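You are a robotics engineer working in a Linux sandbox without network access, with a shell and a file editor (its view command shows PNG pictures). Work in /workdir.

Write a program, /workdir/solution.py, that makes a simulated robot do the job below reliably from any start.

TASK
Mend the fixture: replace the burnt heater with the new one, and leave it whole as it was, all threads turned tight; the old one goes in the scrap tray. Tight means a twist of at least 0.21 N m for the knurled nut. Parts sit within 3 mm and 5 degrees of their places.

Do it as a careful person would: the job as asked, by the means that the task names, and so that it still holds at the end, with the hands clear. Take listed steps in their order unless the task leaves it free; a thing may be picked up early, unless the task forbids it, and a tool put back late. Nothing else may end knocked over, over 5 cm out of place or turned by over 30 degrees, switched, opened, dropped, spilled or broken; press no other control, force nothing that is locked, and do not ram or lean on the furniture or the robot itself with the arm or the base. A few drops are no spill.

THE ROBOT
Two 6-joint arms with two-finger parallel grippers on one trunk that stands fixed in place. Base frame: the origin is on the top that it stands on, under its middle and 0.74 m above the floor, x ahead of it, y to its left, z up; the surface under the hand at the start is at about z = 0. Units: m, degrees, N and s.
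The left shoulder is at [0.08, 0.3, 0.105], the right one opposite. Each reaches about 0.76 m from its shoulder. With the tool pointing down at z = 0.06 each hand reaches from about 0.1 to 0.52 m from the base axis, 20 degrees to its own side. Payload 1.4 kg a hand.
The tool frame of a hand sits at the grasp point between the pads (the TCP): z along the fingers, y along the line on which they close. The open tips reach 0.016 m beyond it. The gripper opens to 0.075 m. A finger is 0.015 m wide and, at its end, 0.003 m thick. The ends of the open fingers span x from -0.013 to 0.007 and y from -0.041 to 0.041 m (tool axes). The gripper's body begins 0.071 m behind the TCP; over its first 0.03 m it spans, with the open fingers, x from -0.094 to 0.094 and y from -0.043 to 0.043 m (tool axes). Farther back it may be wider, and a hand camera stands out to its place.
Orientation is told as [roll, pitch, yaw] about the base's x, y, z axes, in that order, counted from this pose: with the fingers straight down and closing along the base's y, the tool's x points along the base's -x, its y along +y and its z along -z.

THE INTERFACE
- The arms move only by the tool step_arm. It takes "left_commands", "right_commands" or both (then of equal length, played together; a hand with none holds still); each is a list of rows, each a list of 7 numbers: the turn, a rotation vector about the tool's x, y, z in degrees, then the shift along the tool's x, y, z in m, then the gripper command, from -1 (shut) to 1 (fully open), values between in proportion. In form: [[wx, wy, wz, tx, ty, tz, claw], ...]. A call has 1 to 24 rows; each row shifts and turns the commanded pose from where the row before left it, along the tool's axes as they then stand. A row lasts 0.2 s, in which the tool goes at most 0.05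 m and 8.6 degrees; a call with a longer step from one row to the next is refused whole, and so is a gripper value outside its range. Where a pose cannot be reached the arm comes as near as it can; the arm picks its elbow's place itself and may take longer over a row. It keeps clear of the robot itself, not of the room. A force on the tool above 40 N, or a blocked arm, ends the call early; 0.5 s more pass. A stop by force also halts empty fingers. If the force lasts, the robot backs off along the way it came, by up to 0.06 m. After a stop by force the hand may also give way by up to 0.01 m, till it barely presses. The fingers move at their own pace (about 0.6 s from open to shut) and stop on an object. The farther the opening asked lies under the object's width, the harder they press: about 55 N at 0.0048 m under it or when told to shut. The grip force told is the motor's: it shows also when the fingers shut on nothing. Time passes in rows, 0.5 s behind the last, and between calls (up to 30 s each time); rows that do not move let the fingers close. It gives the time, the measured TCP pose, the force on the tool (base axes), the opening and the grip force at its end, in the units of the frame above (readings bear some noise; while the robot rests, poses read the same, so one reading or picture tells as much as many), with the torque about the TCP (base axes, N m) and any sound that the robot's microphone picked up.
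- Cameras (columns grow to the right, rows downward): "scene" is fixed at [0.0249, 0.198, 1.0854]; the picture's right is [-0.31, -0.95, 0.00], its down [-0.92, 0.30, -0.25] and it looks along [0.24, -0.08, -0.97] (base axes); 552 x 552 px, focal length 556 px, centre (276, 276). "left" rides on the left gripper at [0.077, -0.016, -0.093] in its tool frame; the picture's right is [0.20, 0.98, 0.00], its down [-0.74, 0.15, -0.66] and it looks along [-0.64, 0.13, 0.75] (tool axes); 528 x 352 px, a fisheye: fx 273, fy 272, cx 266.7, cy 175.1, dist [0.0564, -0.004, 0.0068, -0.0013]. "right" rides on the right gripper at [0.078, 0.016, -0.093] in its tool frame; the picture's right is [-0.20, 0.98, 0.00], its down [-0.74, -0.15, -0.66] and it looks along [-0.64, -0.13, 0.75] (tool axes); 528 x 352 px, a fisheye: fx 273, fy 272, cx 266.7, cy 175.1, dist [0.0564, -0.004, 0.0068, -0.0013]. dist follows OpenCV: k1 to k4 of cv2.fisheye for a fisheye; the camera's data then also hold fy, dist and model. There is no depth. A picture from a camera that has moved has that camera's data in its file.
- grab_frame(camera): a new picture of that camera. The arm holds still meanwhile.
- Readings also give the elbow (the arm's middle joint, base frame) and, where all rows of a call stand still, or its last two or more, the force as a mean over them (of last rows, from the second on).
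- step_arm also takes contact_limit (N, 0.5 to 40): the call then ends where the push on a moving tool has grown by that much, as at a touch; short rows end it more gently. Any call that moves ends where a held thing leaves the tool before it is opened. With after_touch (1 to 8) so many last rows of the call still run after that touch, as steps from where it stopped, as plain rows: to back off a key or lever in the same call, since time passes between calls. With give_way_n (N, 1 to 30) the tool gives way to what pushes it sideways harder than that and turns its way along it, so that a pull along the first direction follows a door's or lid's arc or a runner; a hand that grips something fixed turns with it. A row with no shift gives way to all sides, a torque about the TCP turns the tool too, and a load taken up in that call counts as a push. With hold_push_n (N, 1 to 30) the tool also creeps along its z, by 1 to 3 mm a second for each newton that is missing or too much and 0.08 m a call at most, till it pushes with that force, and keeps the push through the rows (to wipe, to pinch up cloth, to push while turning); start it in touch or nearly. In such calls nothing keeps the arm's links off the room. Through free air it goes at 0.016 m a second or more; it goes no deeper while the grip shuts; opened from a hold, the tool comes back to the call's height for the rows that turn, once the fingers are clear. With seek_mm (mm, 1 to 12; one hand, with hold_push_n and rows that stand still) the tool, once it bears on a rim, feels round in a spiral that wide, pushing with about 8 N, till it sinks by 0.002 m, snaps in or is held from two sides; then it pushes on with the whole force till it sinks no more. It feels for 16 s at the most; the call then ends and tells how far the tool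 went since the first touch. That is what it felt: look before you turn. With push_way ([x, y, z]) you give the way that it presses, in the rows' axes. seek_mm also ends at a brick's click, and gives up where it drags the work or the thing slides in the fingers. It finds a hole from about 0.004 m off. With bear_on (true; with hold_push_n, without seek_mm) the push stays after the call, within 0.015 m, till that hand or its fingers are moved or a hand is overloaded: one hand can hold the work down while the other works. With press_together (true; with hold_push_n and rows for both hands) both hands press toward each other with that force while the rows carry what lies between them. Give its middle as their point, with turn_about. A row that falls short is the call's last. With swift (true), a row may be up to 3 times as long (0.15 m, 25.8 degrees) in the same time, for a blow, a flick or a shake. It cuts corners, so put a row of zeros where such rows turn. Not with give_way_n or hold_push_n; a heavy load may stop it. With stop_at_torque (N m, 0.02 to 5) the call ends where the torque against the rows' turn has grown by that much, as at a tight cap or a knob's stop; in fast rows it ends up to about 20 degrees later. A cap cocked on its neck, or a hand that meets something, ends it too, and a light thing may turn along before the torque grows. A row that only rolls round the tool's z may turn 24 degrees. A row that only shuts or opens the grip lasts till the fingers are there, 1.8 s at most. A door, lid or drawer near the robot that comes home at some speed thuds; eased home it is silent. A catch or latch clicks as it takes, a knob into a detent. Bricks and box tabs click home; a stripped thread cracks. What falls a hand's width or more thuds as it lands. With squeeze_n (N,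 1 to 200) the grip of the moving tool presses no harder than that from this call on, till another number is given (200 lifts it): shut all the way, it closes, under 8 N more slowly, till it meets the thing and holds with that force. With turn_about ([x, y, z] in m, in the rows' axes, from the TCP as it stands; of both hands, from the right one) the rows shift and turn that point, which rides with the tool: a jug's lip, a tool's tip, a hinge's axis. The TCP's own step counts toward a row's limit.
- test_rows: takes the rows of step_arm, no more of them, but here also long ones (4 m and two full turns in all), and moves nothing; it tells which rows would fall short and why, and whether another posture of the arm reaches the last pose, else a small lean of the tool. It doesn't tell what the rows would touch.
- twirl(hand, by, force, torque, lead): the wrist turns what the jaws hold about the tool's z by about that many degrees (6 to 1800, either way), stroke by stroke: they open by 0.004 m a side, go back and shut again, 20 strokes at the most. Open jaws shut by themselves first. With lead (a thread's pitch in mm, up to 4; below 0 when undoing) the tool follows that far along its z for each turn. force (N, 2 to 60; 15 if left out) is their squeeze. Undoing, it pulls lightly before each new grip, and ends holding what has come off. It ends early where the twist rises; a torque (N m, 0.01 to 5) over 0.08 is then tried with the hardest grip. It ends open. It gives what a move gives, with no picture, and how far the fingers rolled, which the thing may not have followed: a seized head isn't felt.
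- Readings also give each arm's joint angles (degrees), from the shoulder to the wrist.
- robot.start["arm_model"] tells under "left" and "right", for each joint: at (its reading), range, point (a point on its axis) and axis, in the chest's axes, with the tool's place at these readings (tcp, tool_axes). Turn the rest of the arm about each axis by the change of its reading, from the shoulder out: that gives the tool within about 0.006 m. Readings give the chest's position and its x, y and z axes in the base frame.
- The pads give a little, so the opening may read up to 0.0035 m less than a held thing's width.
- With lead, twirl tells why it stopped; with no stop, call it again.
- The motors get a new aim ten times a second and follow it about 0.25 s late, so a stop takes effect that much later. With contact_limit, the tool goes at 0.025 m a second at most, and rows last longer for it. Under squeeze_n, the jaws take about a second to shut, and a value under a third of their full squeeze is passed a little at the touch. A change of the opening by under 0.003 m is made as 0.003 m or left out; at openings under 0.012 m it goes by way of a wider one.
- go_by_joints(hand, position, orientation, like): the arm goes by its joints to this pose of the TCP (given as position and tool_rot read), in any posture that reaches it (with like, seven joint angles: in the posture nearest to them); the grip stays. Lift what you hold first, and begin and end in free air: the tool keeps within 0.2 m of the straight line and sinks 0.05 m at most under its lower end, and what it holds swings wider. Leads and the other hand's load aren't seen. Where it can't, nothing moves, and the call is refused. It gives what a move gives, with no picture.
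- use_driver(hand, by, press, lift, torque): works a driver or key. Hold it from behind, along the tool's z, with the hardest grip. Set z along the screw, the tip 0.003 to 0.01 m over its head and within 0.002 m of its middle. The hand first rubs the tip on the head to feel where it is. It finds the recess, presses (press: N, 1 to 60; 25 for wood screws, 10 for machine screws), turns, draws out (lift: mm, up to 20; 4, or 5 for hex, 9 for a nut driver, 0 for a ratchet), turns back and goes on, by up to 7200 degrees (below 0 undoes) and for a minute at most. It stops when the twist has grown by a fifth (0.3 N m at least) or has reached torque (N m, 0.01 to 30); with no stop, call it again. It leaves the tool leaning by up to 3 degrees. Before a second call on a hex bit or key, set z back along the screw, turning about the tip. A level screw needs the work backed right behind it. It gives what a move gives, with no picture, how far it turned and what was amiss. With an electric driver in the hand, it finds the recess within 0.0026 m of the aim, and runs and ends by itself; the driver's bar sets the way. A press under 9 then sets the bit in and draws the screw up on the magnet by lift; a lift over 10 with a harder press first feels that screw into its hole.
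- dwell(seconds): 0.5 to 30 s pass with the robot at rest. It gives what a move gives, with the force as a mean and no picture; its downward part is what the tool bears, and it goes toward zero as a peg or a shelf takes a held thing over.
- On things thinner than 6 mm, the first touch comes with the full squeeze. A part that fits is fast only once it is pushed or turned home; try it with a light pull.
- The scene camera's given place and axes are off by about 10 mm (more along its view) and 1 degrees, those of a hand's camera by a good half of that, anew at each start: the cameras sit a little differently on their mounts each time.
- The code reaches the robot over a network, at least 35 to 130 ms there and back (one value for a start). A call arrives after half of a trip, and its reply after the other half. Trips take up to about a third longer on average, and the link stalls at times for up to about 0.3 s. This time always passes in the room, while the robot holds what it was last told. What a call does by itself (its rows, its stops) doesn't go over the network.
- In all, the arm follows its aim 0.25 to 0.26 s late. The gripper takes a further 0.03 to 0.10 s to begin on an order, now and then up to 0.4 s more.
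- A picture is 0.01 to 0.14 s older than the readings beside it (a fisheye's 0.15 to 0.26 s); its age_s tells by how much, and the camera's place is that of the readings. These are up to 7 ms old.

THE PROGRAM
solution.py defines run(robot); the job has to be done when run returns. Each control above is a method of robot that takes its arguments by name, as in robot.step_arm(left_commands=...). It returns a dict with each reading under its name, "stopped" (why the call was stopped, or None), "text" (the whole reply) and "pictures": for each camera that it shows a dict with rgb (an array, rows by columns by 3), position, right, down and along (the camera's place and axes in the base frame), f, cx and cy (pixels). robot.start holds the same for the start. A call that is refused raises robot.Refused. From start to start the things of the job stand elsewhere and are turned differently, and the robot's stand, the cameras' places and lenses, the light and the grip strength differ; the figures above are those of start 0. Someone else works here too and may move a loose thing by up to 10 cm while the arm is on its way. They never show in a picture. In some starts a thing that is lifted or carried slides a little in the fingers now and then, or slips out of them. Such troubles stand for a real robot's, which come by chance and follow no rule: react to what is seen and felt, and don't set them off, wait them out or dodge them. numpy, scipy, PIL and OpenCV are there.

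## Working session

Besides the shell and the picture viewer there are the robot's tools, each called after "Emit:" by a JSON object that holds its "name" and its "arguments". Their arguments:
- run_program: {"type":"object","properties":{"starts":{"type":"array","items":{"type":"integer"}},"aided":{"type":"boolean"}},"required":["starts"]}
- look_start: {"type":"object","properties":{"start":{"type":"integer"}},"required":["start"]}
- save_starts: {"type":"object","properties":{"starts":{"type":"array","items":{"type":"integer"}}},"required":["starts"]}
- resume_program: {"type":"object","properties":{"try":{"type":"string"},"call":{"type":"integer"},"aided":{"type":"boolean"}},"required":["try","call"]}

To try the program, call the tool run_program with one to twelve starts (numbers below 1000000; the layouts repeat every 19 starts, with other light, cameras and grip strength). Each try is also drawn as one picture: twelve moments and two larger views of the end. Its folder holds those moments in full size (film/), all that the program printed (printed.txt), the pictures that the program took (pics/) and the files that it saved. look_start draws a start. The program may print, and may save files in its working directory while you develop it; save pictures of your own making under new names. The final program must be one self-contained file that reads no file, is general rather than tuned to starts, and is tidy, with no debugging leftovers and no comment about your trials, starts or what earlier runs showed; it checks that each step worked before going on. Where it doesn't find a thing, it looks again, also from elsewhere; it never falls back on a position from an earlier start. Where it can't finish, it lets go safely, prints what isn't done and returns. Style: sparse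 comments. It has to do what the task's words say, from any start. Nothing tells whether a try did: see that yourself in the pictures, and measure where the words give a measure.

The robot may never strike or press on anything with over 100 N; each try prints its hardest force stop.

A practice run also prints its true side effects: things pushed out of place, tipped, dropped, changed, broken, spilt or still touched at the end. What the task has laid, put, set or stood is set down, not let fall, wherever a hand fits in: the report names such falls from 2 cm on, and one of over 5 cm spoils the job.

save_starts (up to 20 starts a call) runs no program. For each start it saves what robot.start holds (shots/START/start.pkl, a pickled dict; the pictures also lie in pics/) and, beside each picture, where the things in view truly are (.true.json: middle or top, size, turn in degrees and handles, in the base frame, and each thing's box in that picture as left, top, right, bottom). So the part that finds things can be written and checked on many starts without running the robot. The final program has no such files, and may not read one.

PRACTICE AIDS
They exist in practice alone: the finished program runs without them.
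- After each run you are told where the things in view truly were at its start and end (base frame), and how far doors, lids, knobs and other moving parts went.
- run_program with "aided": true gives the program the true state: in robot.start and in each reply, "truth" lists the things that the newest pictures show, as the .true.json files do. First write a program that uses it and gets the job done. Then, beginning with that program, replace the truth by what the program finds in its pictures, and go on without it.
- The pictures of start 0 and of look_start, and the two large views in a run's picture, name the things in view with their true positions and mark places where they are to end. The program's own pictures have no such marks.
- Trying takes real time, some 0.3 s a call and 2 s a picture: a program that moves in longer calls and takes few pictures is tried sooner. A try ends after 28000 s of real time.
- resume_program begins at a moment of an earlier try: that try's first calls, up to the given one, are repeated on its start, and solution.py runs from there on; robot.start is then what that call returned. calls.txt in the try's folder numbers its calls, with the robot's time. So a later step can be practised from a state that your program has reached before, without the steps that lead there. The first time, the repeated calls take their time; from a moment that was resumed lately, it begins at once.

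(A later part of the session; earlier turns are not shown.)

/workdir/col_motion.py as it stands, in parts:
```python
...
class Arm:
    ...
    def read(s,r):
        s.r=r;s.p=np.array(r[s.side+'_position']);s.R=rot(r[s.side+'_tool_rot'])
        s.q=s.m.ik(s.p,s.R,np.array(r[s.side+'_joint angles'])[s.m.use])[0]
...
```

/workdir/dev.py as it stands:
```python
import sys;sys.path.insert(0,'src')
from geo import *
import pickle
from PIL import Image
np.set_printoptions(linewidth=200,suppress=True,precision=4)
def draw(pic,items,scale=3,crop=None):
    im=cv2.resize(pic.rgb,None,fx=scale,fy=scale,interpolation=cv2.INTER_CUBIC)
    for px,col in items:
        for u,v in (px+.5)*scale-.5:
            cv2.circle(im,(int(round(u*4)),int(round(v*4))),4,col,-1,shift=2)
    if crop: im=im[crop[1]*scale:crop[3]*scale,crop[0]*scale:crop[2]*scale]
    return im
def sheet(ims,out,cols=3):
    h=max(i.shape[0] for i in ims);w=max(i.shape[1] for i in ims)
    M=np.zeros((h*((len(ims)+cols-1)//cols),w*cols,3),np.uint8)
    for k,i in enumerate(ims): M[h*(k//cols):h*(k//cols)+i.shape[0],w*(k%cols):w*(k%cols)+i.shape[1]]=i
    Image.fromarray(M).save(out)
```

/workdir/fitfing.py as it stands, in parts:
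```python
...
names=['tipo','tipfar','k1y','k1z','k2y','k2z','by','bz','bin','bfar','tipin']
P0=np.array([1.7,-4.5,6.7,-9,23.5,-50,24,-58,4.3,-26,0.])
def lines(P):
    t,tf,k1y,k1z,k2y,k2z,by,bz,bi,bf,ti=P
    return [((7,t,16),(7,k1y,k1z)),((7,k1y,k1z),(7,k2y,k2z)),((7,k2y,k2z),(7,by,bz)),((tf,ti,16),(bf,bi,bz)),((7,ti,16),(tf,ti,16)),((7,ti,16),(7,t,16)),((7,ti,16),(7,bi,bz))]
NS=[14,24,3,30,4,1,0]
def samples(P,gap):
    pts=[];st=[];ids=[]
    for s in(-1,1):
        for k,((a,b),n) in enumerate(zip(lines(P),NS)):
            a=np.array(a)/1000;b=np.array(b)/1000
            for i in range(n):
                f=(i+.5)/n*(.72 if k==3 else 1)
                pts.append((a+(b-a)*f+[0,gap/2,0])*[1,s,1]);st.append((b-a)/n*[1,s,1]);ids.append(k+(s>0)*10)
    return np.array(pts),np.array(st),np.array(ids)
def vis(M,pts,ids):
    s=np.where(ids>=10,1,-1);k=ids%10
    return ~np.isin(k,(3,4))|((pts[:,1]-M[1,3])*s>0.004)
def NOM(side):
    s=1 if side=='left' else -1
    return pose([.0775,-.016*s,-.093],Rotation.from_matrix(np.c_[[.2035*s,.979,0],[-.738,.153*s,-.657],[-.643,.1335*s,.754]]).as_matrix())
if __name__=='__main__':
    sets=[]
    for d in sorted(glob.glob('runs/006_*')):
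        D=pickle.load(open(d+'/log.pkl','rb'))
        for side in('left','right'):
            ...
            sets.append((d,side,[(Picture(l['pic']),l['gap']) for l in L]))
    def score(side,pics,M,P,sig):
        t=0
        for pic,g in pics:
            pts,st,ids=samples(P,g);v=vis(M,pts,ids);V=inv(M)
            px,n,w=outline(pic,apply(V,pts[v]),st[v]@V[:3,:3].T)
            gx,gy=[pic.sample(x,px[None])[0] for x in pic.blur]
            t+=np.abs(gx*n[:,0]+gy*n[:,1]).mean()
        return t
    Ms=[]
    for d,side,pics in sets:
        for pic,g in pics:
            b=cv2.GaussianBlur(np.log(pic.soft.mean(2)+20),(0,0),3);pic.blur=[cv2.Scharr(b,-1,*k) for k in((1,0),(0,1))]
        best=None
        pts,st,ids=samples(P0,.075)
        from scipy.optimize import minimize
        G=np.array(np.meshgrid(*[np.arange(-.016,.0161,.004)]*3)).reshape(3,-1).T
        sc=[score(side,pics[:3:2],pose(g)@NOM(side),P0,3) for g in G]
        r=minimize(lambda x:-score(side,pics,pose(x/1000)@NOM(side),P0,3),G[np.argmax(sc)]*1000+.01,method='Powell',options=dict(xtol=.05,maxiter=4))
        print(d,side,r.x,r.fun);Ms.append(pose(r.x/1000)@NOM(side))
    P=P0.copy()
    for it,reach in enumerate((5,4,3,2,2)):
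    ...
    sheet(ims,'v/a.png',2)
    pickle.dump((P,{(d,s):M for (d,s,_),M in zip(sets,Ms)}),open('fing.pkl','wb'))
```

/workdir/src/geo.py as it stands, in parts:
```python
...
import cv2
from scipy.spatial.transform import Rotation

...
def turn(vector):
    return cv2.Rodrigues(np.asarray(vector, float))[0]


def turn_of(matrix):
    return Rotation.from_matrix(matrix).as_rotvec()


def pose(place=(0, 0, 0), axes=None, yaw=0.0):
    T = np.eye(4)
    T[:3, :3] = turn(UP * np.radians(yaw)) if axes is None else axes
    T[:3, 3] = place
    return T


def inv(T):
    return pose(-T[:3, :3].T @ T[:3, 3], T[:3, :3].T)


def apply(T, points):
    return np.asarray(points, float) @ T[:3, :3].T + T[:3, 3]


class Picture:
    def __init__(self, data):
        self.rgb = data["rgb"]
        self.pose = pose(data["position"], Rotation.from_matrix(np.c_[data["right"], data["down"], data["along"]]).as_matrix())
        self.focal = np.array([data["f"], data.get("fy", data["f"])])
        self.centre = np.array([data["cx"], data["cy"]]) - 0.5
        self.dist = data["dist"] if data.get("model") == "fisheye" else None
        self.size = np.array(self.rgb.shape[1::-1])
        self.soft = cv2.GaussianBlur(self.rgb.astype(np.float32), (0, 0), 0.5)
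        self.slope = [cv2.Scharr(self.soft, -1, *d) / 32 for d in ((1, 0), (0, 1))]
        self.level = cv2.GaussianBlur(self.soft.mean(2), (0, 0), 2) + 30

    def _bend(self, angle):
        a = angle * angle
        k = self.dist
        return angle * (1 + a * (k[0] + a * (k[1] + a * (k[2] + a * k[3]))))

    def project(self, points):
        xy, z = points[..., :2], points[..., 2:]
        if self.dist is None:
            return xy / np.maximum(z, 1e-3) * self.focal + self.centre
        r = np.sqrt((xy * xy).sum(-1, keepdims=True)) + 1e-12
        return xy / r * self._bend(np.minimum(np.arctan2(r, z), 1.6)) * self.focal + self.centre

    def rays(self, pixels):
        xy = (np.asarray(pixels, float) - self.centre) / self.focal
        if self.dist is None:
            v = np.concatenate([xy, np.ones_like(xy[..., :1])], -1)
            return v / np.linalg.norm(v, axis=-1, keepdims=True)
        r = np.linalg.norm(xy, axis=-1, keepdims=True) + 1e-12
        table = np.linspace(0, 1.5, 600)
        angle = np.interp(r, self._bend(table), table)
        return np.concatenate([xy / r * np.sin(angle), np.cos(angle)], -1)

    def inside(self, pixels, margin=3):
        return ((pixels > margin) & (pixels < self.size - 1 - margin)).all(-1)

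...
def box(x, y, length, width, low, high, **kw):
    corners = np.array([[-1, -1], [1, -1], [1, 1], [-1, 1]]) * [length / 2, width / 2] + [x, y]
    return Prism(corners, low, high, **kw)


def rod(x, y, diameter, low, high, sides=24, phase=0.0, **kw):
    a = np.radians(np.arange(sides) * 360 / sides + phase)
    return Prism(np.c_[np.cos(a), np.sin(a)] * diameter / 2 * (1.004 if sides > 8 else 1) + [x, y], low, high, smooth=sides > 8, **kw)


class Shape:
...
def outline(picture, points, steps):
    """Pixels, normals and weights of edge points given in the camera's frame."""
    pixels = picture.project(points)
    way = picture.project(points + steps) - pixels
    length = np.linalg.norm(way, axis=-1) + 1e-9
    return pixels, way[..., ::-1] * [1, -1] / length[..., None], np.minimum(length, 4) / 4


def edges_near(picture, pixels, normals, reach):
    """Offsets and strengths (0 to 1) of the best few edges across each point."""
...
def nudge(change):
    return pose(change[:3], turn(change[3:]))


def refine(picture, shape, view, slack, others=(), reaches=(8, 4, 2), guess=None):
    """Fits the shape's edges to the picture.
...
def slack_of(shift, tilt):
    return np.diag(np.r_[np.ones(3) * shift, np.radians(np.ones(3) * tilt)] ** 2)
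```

View /workdir/v/a.png

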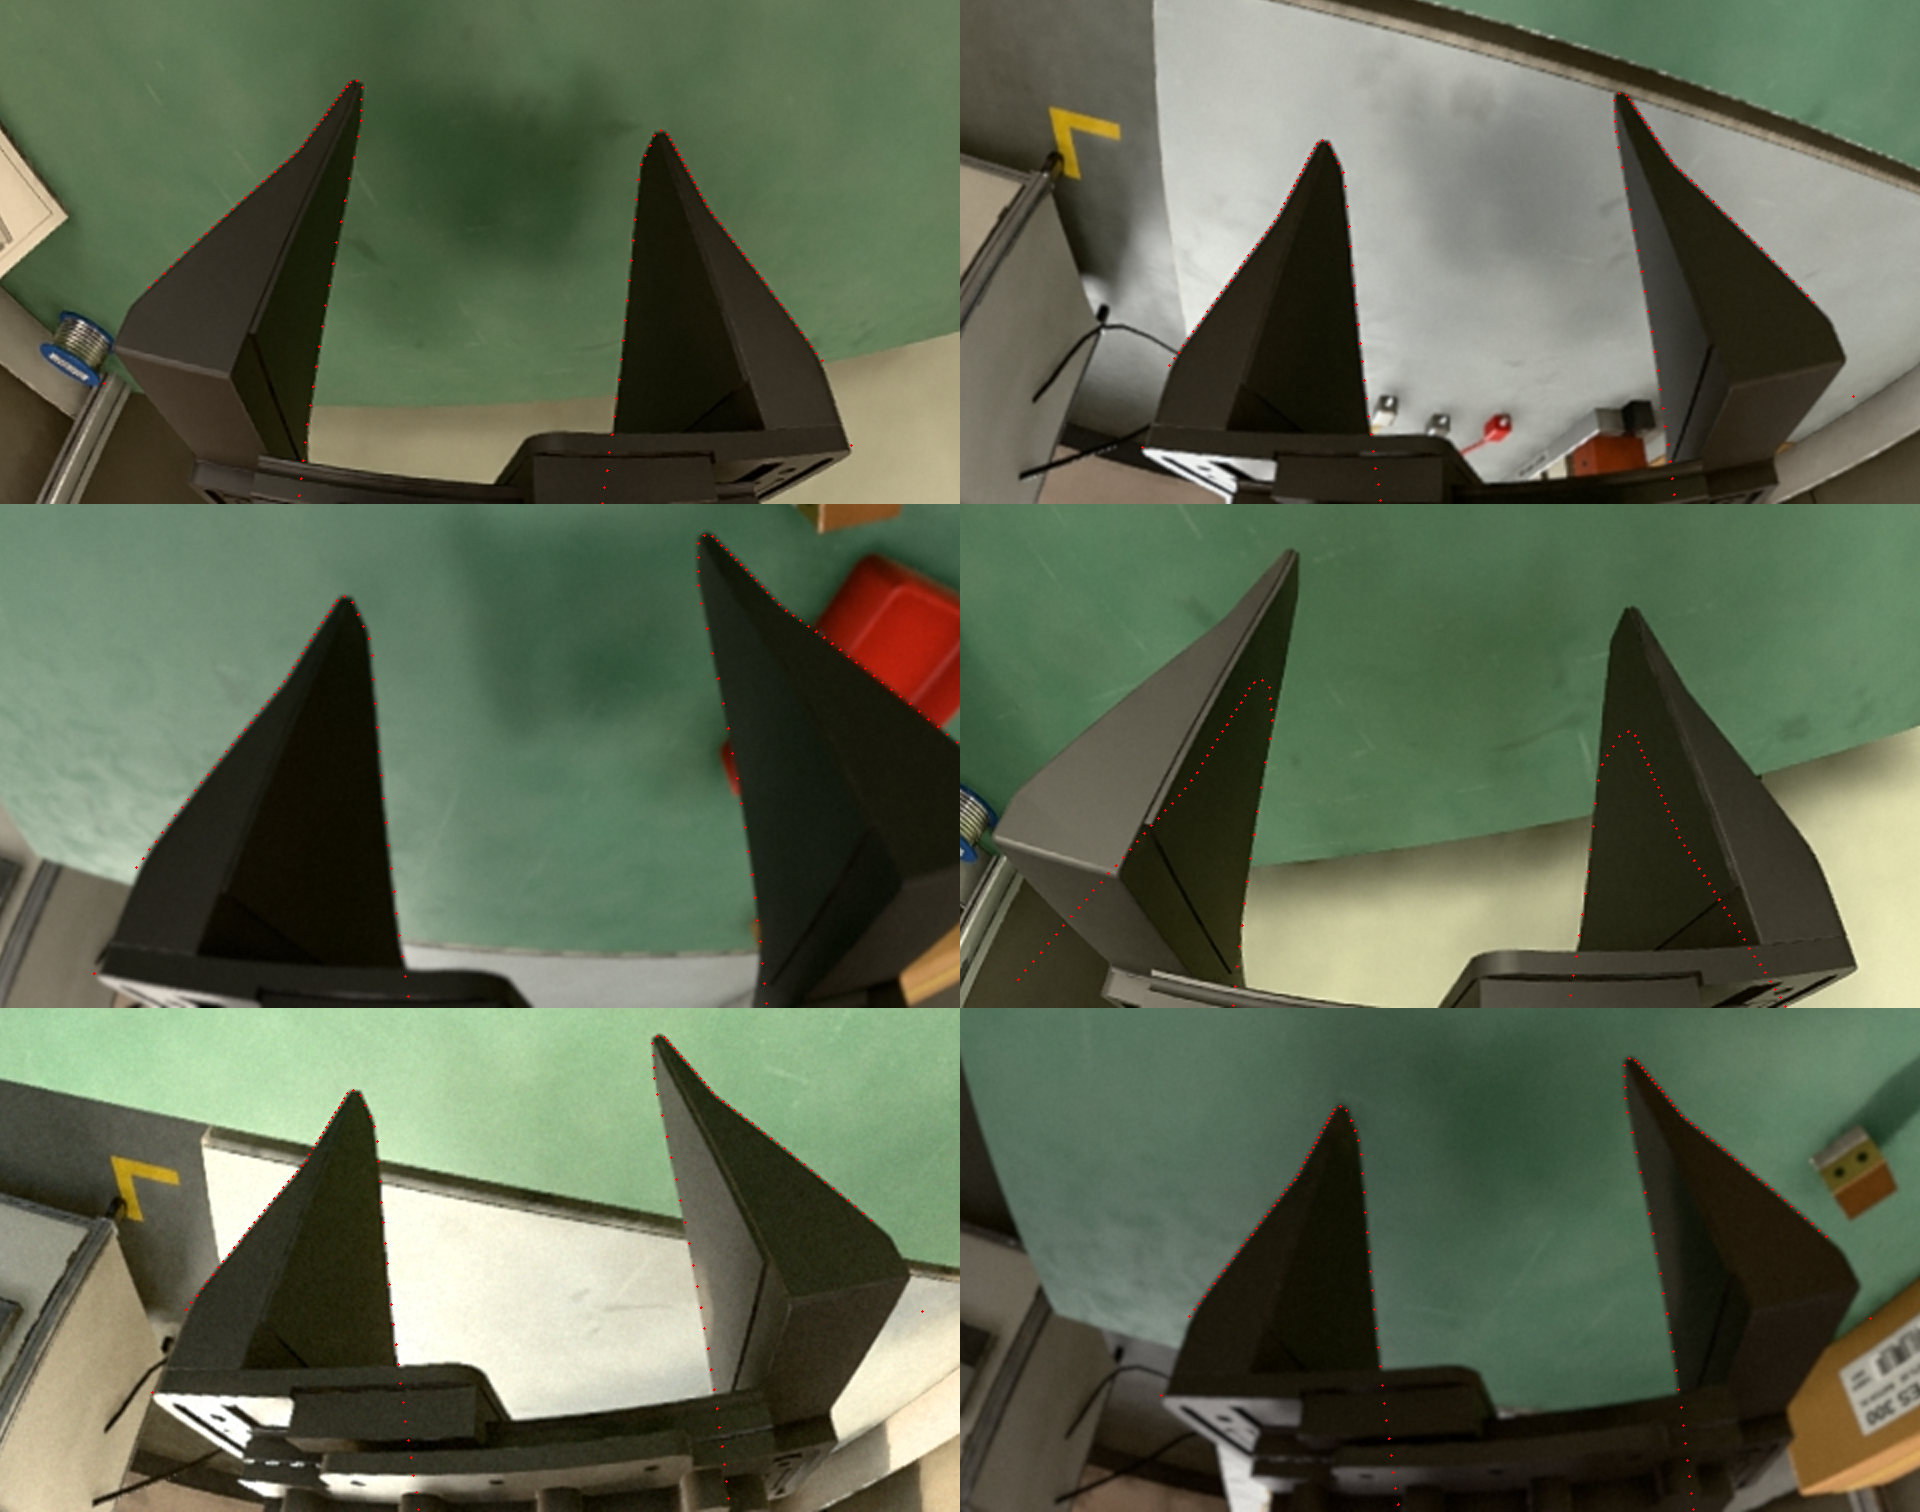

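```bash
cd /workdir; python3 - <<'EOF'
s=open('src/geo.py').read()
s=s.replace('''        self.level = cv2.GaussianBlur(self.soft.mean(2), (0, 0), 2) + 30
''','''        self.level = cv2.GaussianBlur(self.soft.mean(2), (0, 0), 2) + 30
        self._fields = {}

    def field(self, reach):
        """Edge strength for eight directions, spread over some pixels."""
        if reach not in self._fields:
            gx, gy = self.slope
            xx, xy, yy = (cv2.GaussianBlur((a * b).sum(2), (0, 0), 0.8) for a, b in ((gx, gx), (gx, gy), (gy, gy)))
            angle = 0.5 * np.arctan2(2 * xy, xx - yy)
            contrast = np.maximum(np.hypot(xx - yy, 2 * xy) ** 0.5 - 1.5, 0) / self.level
            strength = contrast**2 / (contrast**2 + 0.08**2)
            disc = cv2.getStructuringElement(cv2.MORPH_ELLIPSE, (reach // 2 * 2 + 1,) * 2)
            layers = [cv2.dilate(strength * np.cos(angle - k * np.pi / 8) ** 16, disc) for k in range(8)]
            layers = np.array([cv2.GaussianBlur(layer, (0, 0), reach / 2.5) for layer in layers])
            self._fields[reach] = layers - 0.6 * layers.mean(0)
        return self._fields[reach]

    def support(self, points, steps, reach):
        """How well each set of edge points (camera frame) lies on edges."""
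        pixels, normals, _ = outline(self, points, steps)
        way = np.rint(np.arctan2(normals[..., 1], normals[..., 0]) * 8 / np.pi).astype(int) % 8
        at = np.clip(np.rint(pixels), 0, self.size - 1).astype(int)
        return np.where(self.inside(pixels), self.field(reach)[way, at[..., 1], at[..., 0]], 0.1).mean(-1)
''')
open('src/geo.py','w').write(s)
s=open('fitfing.py').read()
a=s.index('    def score(');b=s.index('    P=P0.copy()')
s=s[:a]+'''    Ms=[]
    for d,side,pics in sets:
        G=np.array(np.meshgrid(*[np.arange(-.021,.0211,.002)]*3)).reshape(3,-1).T
        M=NOM(side);sc=0
        for pic,g in pics[:3:2]:
            pts,st,ids=samples(P0,g);v=vis(M,pts,ids)
            sc=sc+pic.support((pts[v]-G[:,None]-M[:3,3])@M[:3,:3],st[v]@M[:3,:3],5)
        print(d,side,G[np.argmax(sc)],sc.max());Ms.append(pose(G[np.argmax(sc)])@M)
'''+s[b:]
s=s.replace("P0=np.array([1.7,-4.5,6.7,-9,23.5,-50,24,-58,4.3,-26,0.])","P0=np.array([2.3,-6,7,-10.5,23.3,-50,24,-58,4.3,-40,-.2])")
s=s.replace("    return [((7,t,16)","    bz=-58\n    return [((7,t,16)").replace("NS=[14,24,3,30,4,1,0]","NS=[14,24,2,30,4,1,0]")
open('fitfing.py','w').write(s)
EOF
time python3 fitfing.py
```

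```text
runs/006_start0 left [ 0.009 -0.001 -0.003] 1.1459279
runs/006_start0 right [ 0.013  0.003 -0.003] 1.2666402
runs/006_start13 right [-0.011 -0.005  0.009] 1.1279726
runs/006_start5 left [-0.003  0.003 -0.001] 0.89030576
runs/006_start5 right [-0.001  0.001 -0.011] 1.2000549
runs/006_start8 right [ 0.007 -0.003 -0.013] 1.1989129
1.5891187792620691 0.4544431101095256 {'tipo': 2.66, 'tipfar': -6.51, 'k1y': 6.91, 'k1z': -11.24, 'k2y': 22.96, 'k2z': -50.32, 'by': 24.38, 'bz': -58.0, 'bin': 1.4, 'bfar': -40.75, 'tipin': 0.12}
0.7634910332006234 0.22478892473675532 {'tipo': 2.4, 'tipfar': -4.86, 'k1y': 7.07, 'k1z': -10.23, 'k2y': 22.36, 'k2z': -47.33, 'by': 24.44, 'bz': -90.33, 'bin': 2.88, 'bfar': -65.93, 'tipin': -0.27}
0.7020664943890793 0.2572801097342733 {'tipo': 2.46, 'tipfar': -6.3, 'k1y': 7.15, 'k1z': -11.11, 'k2y': 22.55, 'k2z': -49.11, 'by': 24.01, 'bz': -113.97, 'bin': 3.47, 'bfar': -73.34, 'tipin': -0.23}
0.6575970666985393 0.22283702840893996 {'tipo': 2.48, 'tipfar': -6.66, 'k1y': 7.18, 'k1z': -11.22, 'k2y': 22.51, 'k2z': -49.15, 'by': 24.06, 'bz': -111.26, 'bin': 3.48, 'bfar': -73.29, 'tipin': -0.18}
0.6563128954550419 0.21955699085833924 {'tipo': 2.48, 'tipfar': -6.73, 'k1y': 7.18, 'k1z': -11.19, 'k2y': 22.36, 'k2z': -48.67, 'by': 24.34, 'bz': -106.07, 'bin': 3.49, 'bfar': -73.22, 'tipin': -0.17}
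runs/006_start0 left [5.3755 0.253  0.5705] [0.1724 0.8137 0.2239]
runs/006_start0 right [10.4966  2.0743  0.4028] [-0.0321  0.2116 -0.4926]
runs/006_start13 right [-14.0607  -5.8255  12.5723] [-0.3085  0.8714 -0.3248]
runs/006_start5 left [-7.7249  5.6239  7.54  ] [0.5561 0.7123 0.6611]
runs/006_start5 right [-3.9907 -0.5671 -6.2921] [-0.6367  0.2373 -0.3943]
runs/006_start8 right [  4.5868  -4.529  -10.2564] [-0.5801  0.4666 -0.7946]
real	0m25.707s
user	0m26.828s
sys	0m0.685s
```

```bash
cd /workdir; sed -i 's/^P0=.*/P0=np.array([2.4,-6.8,7.1,-11,23,-50,24,-58,3.5,-73,-.2])/; s/f=(i+.5)\/n\*(.72 if k==3 else 1)/f=(i+.5)\/n*(.6 if k==3 else 1)/' fitfing.py; python3 fitfing.py; python3 -c "
from PIL import Image
Image.open('v/a.png').crop((0,504,1920,1008)).save('v/a.png')"
```

```text
runs/006_start0 left [ 0.007 -0.001  0.001] 1.3750099
runs/006_start0 right [0.011 0.003 0.001] 1.4753773
runs/006_start13 right [-0.013 -0.005  0.013] 1.3751245
runs/006_start5 left [-0.007  0.003  0.009] 1.0941
runs/006_start5 right [-0.003  0.001 -0.007] 1.3631096
runs/006_start8 right [ 0.005 -0.003 -0.009] 1.3720722
0.8784736633153971 0.2540139895634931 {'tipo': 2.44, 'tipfar': -6.27, 'k1y': 7.21, 'k1z': -10.8, 'k2y': 23.13, 'k2z': -49.72, 'by': 23.57, 'bz': -58.0, 'bin': 3.35, 'bfar': -72.59, 'tipin': -0.25}
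0.7642003568963394 0.25354085311169194 {'tipo': 2.43, 'tipfar': -6.39, 'k1y': 7.11, 'k1z': -11.03, 'k2y': 22.91, 'k2z': -50.03, 'by': 23.48, 'bz': -70.0, 'bin': 3.42, 'bfar': -73.75, 'tipin': -0.23}
0.7222574318275671 0.24443940297384575 {'tipo': 2.45, 'tipfar': -6.51, 'k1y': 7.13, 'k1z': -11.17, 'k2y': 22.84, 'k2z': -50.13, 'by': 23.5, 'bz': -68.3, 'bin': 3.35, 'bfar': -73.44, 'tipin': -0.18}
0.6685720925530978 0.22851491837363327 {'tipo': 2.46, 'tipfar': -6.54, 'k1y': 7.16, 'k1z': -11.18, 'k2y': 22.82, 'k2z': -49.93, 'by': 23.46, 'bz': -69.4, 'bin': 3.32, 'bfar': -73.21, 'tipin': -0.17}
0.6552017419139997 0.21484439220632512 {'tipo': 2.45, 'tipfar': -6.52, 'k1y': 7.18, 'k1z': -11.09, 'k2y': 22.85, 'k2z': -49.63, 'by': 23.49, 'bz': -75.4, 'bin': 3.32, 'bfar': -72.99, 'tipin': -0.18}
runs/006_start0 left [5.6322 0.2986 0.8289] [0.1783 0.6523 0.2436]
runs/006_start0 right [10.7198  2.0705  0.7252] [-0.026   0.0552 -0.4956]
runs/006_start13 right [-13.8406  -5.8701  12.7022] [-0.3229  0.7198 -0.3433]
runs/006_start5 left [-7.6039  5.6513  7.6842] [0.573  0.625  0.6547]
runs/006_start5 right [-3.746  -0.5904 -6.0381] [-0.6381  0.0859 -0.4086]
runs/006_start8 right [ 4.8256 -4.6279 -9.9885] [-0.5949  0.3279 -0.8341]
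```

View /workdir/v/a.png

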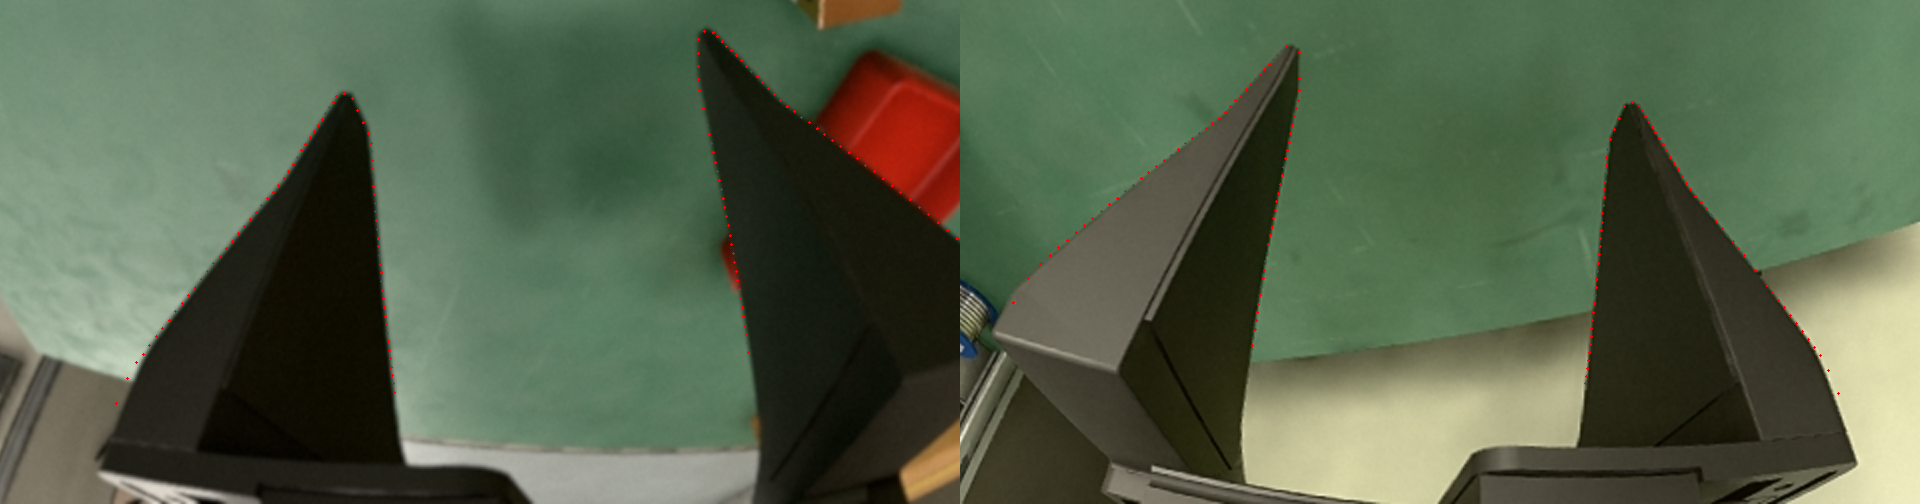

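```bash
cd /workdir; cat > fitfing2.py <<'EOF'
from dev import *
from scipy.optimize import least_squares
import glob
from fitfing import NOM
# vertices: tip outer, knee1, knee2, tip inner near, tip inner far, far low
V0=np.array([[7,2.45,16],[7,7.2,-11],[7,22.9,-49.6],[7,-.2,16],[-6.5,-.2,16],[-46.4,1.9,-28.4]]*2,float).reshape(2,6,3)
LINES=[(0,1,14),(1,2,24),(4,5,30),(3,4,4)]
def samples(V,gap,side):
    pts=[];st=[];ids=[];m=1 if side=='left' else -1
    for j,s in enumerate((-m,m)):
        for k,(a,b,n) in enumerate(LINES):
            a=V[j,a]/1000;b=V[j,b]/1000;f=(np.arange(n)+.5)[:,None]/n*.9+.05
            pts.append((a+(b-a)*f+[0,gap/2,0])*[1,s,1]);st.append(np.tile((b-a)/n*[1,s,1],(n,1)));ids+=[k+(s>0)*10]*n
    return np.concatenate(pts),np.concatenate(st),np.array(ids)
def vis(M,pts,ids):
    s=np.where(ids>=10,1,-1);k=ids%10
    return ~np.isin(k,(2,3))|((pts[:,1]-M[1,3])*s>0.006)
if __name__=='__main__':
    P,MM=pickle.load(open('fing.pkl','rb'))
    sets=[];Ms=[]
    for (d,side),M in MM.items():
        D=pickle.load(open(d+'/log.pkl','rb'))
        sets.append((d,side,[(Picture(l['pic']),l['gap']) for l in D['log'] if l['tag']=='fingers' and l['side']==side]));Ms.append(M)
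    V=V0.copy();U=np.array([1e-3]*3+[.01745]*3)
    for it,reach in enumerate((4,3,2,2)):
        obs=[]
        for (d,side,pics),M in zip(sets,Ms):
            o=[]
            for pic,g in pics:
                pts,st,ids=samples(V,g,side);v=vis(M,pts,ids);W=inv(M)
                px,n,w=outline(pic,apply(W,pts[v]),st[v]@W[:3,:3].T)
                off,s=edges_near(pic,px,n,reach);o.append((pic,g,v,px+n*off[:,:1],n,s[:,0]*(s[:,0]>.5),ids[v]))
            obs.append(o)
        def res(x):
            Vn=V+x[:36].reshape(2,6,3);out=[];cache={}
            for k,(o,M) in enumerate(zip(obs,Ms)):
                Mn=M@nudge(x[36+6*k:][:6]*U);W=inv(Mn);side=sets[k][1]
                for pic,g,v,t,n,w,_ in o:
                    if (g,side) not in cache: cache[g,side]=samples(Vn,g,side)[0]
                    out.append(((pic.project(apply(W,cache[g,side][v]))-t)*n).sum(1)*w)
                out.append(np.degrees(turn_of(Mn[:3,:3]@NOM(side)[:3,:3].T))*.5)
            out.append((Vn-V0).ravel()*.1);out.append((Vn[:,0].mean(0)-V0[0,0])[[0,2]]*5);out.append([5*(Vn[0,3,1]-Vn[1,3,1])])
            return np.concatenate(out)
        r=least_squares(res,np.zeros(36+6*len(Ms)),loss='soft_l1',f_scale=.3,max_nfev=10)
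        V=V+r.x[:36].reshape(2,6,3);Ms=[M@nudge(r.x[36+6*k:][:6]*U) for k,M in enumerate(Ms)]
        print(np.std(r.fun),np.median(abs(r.fun)))
    print(V.round(2))
    for (d,side,pics),M,o in zip(sets,Ms,obs):
        print(d,side,(M[:3,3]-NOM(side)[:3,3])*1000,np.degrees(turn_of(M[:3,:3]@NOM(side)[:3,:3].T)))
        for pic,g,v,t,n,w,ids in o[::2]:
            e=((pic.project(apply(inv(M),samples(V,g,side)[0][v]))-t)*n).sum(1)
            print('    ',g,{int(k):round(float(np.median(e[(ids==k)&(w>0)])),1) for k in set(ids) if ((ids==k)&(w>0)).any()})
    pickle.dump((V,{(d,s):M for (d,s,_),M in zip(sets,Ms)}),open('fing2.pkl','wb'))
EOF
python3 fitfing2.py
```

```text
0.6945474606752077 0.1982588960329846
0.6543600879666795 0.18510077364136734
0.6306705974834061 0.17830089973129878
0.6340626141183503 0.17591809181624044
[[[  7.88   2.43  15.58]
  [  8.59   7.1  -12.47]
  [  9.19  22.28 -49.59]
  [  5.91   0.45  19.12]
  [ -7.11  -0.23  12.5 ]
  [-45.27   2.8  -29.68]]

 [[  6.12   2.76  16.42]
  [  5.83   7.7  -10.42]
  [  4.93  24.14 -48.31]
  [  6.72   0.45  17.43]
  [ -6.8   -0.35  15.29]
  [-46.48   1.26 -28.46]]]
runs/006_start0 left [6.9261 1.0465 0.9267] [0.0105 0.1549 1.03  ]
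     0.075 {0: -0.0, 1: -0.1, 2: -0.0, 3: -0.1, 10: 0.2, 11: 0.2, 12: 0.0, 13: -0.0}
     0.03 {0: 0.2, 1: 0.2, 10: -0.3, 11: -0.2, 12: 0.0, 13: -0.1}
     0.0 {0: -1.4, 1: -1.8, 10: 1.6, 11: 1.9}
runs/006_start0 right [11.9729  1.0847  0.8216] [ 0.0893 -0.3805 -1.322 ]
     0.075 {0: -0.4, 1: -0.3, 2: -0.1, 3: -0.0, 10: 0.1, 11: 0.1, 12: -0.0, 13: 0.0}
     0.03 {0: 0.3, 1: 0.3, 2: 0.0, 3: 0.2, 10: -0.3, 11: -0.3}
     0.0 {0: -1.5, 1: -1.4, 10: 1.4, 11: 1.7}
runs/006_start13 right [-13.0487  -5.459   12.5896] [ 0.1872  0.4199 -0.8601]
     0.0751 {0: -0.3, 1: -0.3, 2: 0.0, 3: -0.2, 10: 0.2, 11: 0.2, 12: -0.1, 13: 0.3}
     0.0299 {0: 0.4, 1: 0.5, 2: 0.1, 3: 0.1, 10: -0.5, 11: -0.7, 12: -0.5}
     0.0 {0: -2.0, 1: -2.2, 10: 1.7, 11: 1.7}
runs/006_start5 left [-6.5891  5.7229  7.7095] [0.2129 0.1926 1.302 ]
     0.075 {0: -0.2, 1: -0.2, 2: -0.0, 3: 0.1, 10: 0.1, 11: 0.1, 12: -0.0, 13: -0.1}
     0.03 {0: 0.3, 1: 0.2, 2: -0.0, 10: -0.3, 11: -0.2, 12: 0.2, 13: -0.0}
     0.0 {0: -1.4, 1: -1.9, 10: 1.9, 11: 2.2, 12: -1.9}
runs/006_start5 right [-2.7015 -0.6334 -6.2429] [-0.263  -0.2388 -1.0974]
     0.075 {0: -0.3, 1: -0.3, 2: -0.0, 3: -0.2, 10: 0.1, 11: 0.0, 12: 0.0, 13: 0.0}
     0.03 {0: 0.2, 1: 0.3, 2: 0.0, 3: -0.0, 10: -0.2, 11: -0.1}
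     0.0 {0: -1.7, 1: -1.6, 10: 1.4, 11: 1.9}
runs/006_start8 right [ 5.9458 -4.9814 -9.9679] [-0.3069 -0.025  -1.5352]
     0.075 {0: -0.2, 1: -0.2, 2: -0.0, 3: -0.2, 10: 0.1, 11: 0.1, 12: 0.0, 13: -0.1}
     0.0301 {0: 0.2, 1: 0.3, 2: -0.1, 3: -0.1, 10: -0.0, 11: -0.2, 12: -0.0}
     0.0 {0: -1.6, 1: -1.6, 2: 1.8, 10: 1.6, 11: 1.7}
```

```bash
cd /workdir; sed -i "s/l\['tag'\]=='fingers' and l\['side'\]==side\]/l['tag']=='fingers' and l['side']==side and l['gap']>.005]/; s/in o\[::2\]/in o[::3]/" fitfing2.py; python3 fitfing2.py
```

```text
0.1983715698929958 0.08077310126137023
0.17257910519990266 0.06833977318973851
0.1635173817225209 0.06784023851808053
0.16187558623732023 0.06790168553118446
[[[  6.96   2.89  15.98]
  [  7.27   7.63 -10.69]
  [  7.35  23.83 -49.17]
  [  5.94   0.41  19.51]
  [ -7.44  -0.4   13.31]
  [-45.19   2.06 -29.7 ]]

 [[  7.04   3.06  16.03]
  [  6.92   7.69 -10.31]
  [  6.85  23.64 -49.25]
  [  6.74   0.41  17.23]
  [ -5.6   -0.2   14.78]
  [-45.15   1.75 -29.51]]]
runs/006_start0 left [ 7.2342 -1.2404  1.1731] [-0.4154  0.1827 -0.0659]
     0.075 {0: 0.0, 1: -0.0, 2: -0.0, 3: -0.2, 10: -0.1, 11: -0.1, 12: 0.0, 13: -0.1}
     0.015 {0: 0.2, 1: -0.0, 10: -0.0, 11: 0.0, 12: 0.1, 13: -0.0}
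runs/006_start0 right [12.1904  3.7908  1.0257] [ 0.5894 -0.3054 -0.1248]
     0.075 {0: -0.0, 1: -0.0, 2: -0.0, 3: 0.0, 10: -0.0, 11: -0.0, 12: -0.0, 13: 0.0}
     0.015 {0: 0.0, 1: 0.1, 2: 0.0, 3: 0.1, 10: -0.1, 11: -0.0}
runs/006_start13 right [-12.6245  -4.3315  12.6404] [0.368  0.3948 0.029 ]
     0.0751 {0: -0.1, 1: -0.0, 2: -0.0, 3: -0.1, 10: 0.0, 11: -0.0, 12: -0.1, 13: 0.2}
     0.015 {0: -0.1, 1: 0.0, 2: 0.1, 3: 0.0, 10: -0.1, 11: -0.0}
runs/006_start5 left [-6.1111  4.3486  7.9103] [-0.0348  0.1333  0.3961]
     0.075 {0: -0.0, 1: 0.0, 2: -0.1, 3: 0.0, 10: -0.1, 11: -0.1, 12: -0.0, 13: -0.1}
     0.015 {0: 0.0, 1: -0.0, 10: -0.1, 11: 0.1, 12: 0.2, 13: -0.0}
runs/006_start5 right [-2.4305  1.1955 -6.1279] [ 0.0371 -0.2065 -0.0571]
     0.075 {0: 0.0, 1: -0.0, 2: -0.0, 3: -0.2, 10: -0.1, 11: -0.1, 12: 0.1, 13: -0.0}
     0.015 {0: -0.1, 1: 0.0, 2: 0.0, 3: -0.1, 10: 0.0, 11: 0.0}
runs/006_start8 right [ 6.278  -3.0413 -9.9429] [ 0.001   0.0288 -0.5443]
     0.075 {0: 0.0, 1: -0.0, 2: -0.0, 3: -0.3, 10: -0.0, 11: -0.0, 12: 0.0, 13: -0.1}
     0.015 {0: 0.0, 1: 0.1, 2: 0.2, 3: -0.0, 10: 0.0, 11: -0.1}
```

```bash
cd /workdir; cat > src/fingers.py <<'EOF'


FINGER = np.array([[7, 2.98, 16], [7, 7.66, -10.5], [7, 23.73, -49.2], [7, 0.3, 16.5], [-6.5, -0.3, 14.1], [-45.17, 1.9, -29.6]]) / 1000


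class Fingers(Shape):
    """The fingers' outline and bulk in the tool's frame."""

    def __init__(self, gap):
        points, steps, faces, self.solids = [], [], [], []
        for side in (-1, 1):
            corners = (FINGER + [0, gap / 2, 0]) * [1, side, 1]
            for a, b, n, inner in ((0, 1, 14, 0), (1, 2, 24, 0), (4, 5, 30, 1), (3, 4, 4, 1)):
                step = (corners[b] - corners[a]) * 0.9 / n
                points += [corners[a] + step * (i + 0.5 + n / 18) for i in range(n)]
                steps += [step] * n
                faces += [[0.06, -side, 0] if inner else [1, 0, 0]] * n
            for slices in (((16, -7, 3), (-10.5, -28, 7.7)), ((-10.5, -28, 7.7), (-49, -62, 23.7), (-90, -62, 25))):
                hull = [[x / 1000, side * (gap / 2 + y / 1000), z / 1000] for z, far, out in slices for x in (7, far) for y in (0, out)]
                self.solids.append(Hull(hull))
        self.solids.append(box(-0.03, 0, 0.076, 0.13, -0.12, -0.057))
        self.points, self.steps = np.array(points), np.array(steps)
        self.n1 = self.n2 = np.array(faces, float)

    def seen(self, picture, view, others=()):
        points = apply(view, self.points)
        facing = ((inv(view)[:3, 3] - self.points) * self.n1).sum(1) > 0.012
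        return np.flatnonzero(facing & picture.inside(picture.project(points)))


class Hull(Prism):
    def __init__(self, corners):
        planes = np.unique(ConvexHull(corners).equations.round(7), axis=0)
        self.normals, self.offsets = planes[:, :3], -planes[:, 3]
EOF
sed -i 's/^from scipy.spatial.transform import Rotation/from scipy.spatial import ConvexHull\nfrom scipy.spatial.transform import Rotation/' src/geo.py; cat src/fingers.py >> src/geo.py; rm src/fingers.py
cat > fitfix.py <<'EOF'
from dev import *
from scipy.optimize import least_squares
import glob
from fitfing import NOM
G=dict(pl=210,pw=110,ph=12,bl=66,bw=62,bh=24,by=0,sb=50,fl=80,fw=54,hub=15,hz=99,post=12.5,pinx=48,pind=12,cx=115,cl=20,cw=20,ch=20,nd=30,barw=26,barl=188,sl=112,sw=54)
def build(g):
    g={k:v/1000 for k,v in g.items()}
    class o:pass
    o.__dict__;[setattr(o,k,v) for k,v in g.items()]
    return [box(0,0,o.pl,o.pw,0,o.ph,edges='t'),box(0,o.by,o.bl,o.bw,o.ph,o.bh),box(0,0,.032,.032,.018,.046,edges=''),box(0,0,o.sl,o.sw,.046,o.sb),box(0,0,o.fl,o.fw,o.sb,.073,edges='s'),box(0,0,o.barl,o.barw,.073,.085),
     *[p for s in(-1,1) for p in (rod(.08*s,0,o.nd,o.hz,.109),rod(.08*s,0,o.hub,.085,o.hz,edges='sb'),rod(.08*s,0,o.post,o.ph,.07,edges='s'),rod(o.pinx*s,0,o.pind,o.ph,.044,edges='s'),box(o.cx*s,0,o.cl,o.cw,0,o.ch,edges='t'))]]
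def coarse(pic,S,V,others,reach=8):
    idx=S.seen(pic,V,others);idx=idx[::max(1,len(idx)//200)]
    P=apply(V,S.points[idx]);T=S.steps[idx]@V[:3,:3].T
    a=np.radians(np.arange(-8,8.1,1));Rs=np.array([turn([x,y,z]) for x in a for y in a for z in np.radians([-3,0,3])])
    sc=pic.support(P@Rs.transpose(0,2,1),T@Rs.transpose(0,2,1),reach)
    return pose(axes=Rs[np.argmax(sc)])@V
def load():
    V,MM=pickle.load(open('fing2.pkl','rb'));out=[]
    for (d,side),M in MM.items():
        D=pickle.load(open(d+'/log.pkl','rb'))
        t=[t for t in D['start']['truth'] if t['name']=='load bar'][0];F=pose([*t['centre'][:2],0],yaw=t['yaw'])
        for i,l in enumerate(D['log']):
            if l['tag'] in('view','roll') and l['side']==side: out.append(dict(l,d=d,i=i,M=M,F=F,pic=Picture(l['pic']),start=D['start']))
    return out
if __name__=='__main__':
    L=load();S=Shape(build(G));ims=[]
    for l in L:
        pic=l['pic'];V0=inv(pose(l['p'],l['R'])@l['M'])@l['F'];l['oth']=[(Fingers(l['gap']),inv(l['M']),.001)]
        V=coarse(pic,S,V0,l['oth'])
        l['V'],l['sc'],l['n'],_=refine(pic,S,V,slack_of(.02,5),l['oth'],(12,8,4,3))
    print([round(float(l['sc']),2) for l in L])
    pickle.dump([l['V'] for l in L],open('views.pkl','wb'))
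    sheet([draw(l['pic'],[(l['pic'].project(apply(l['V'],S.points[S.seen(l['pic'],l['V'],l['oth'])][::2])),(255,255,0))],2,(30,0,500,300)) for l in [L[i] for i in(0,5,11,15)]],'v/a.png',2)
EOF
time python3 fitfix.py
```

```text
[0.6, 0.63, 0.64, 0.62, 0.69, 0.61, 0.57, 0.6, 0.57, 0.59, 0.61, 0.53, 0.55, 0.59, 0.63, 0.56, 0.64, 0.58, 0.49, 0.52, 0.54, 0.47, 0.61, 0.5, 0.49, 0.53, 0.49, 0.6, 0.44, 0.42, 0.45, 0.48, 0.46, 0.46, 0.51, 0.6, 0.6, 0.64, 0.6, 0.68, 0.66, 0.6, 0.57, 0.59, 0.59, 0.59, 0.57, 0.57, 0.58, 0.65, 0.6, 0.66, 0.59, 0.57, 0.57, 0.55, 0.59, 0.56, 0.55, 0.63, 0.64, 0.61, 0.53, 0.56, 0.69, 0.5, 0.54, 0.68, 0.54, 0.56, 0.52, 0.53, 0.55, 0.52, 0.56, 0.53, 0.5, 0.47, 0.47, 0.55, 0.51, 0.42, 0.45, 0.5, 0.46, 0.48, 0.48, 0.51]
real	0m21.710s
user	0m20.097s
sys	0m1.279s
```

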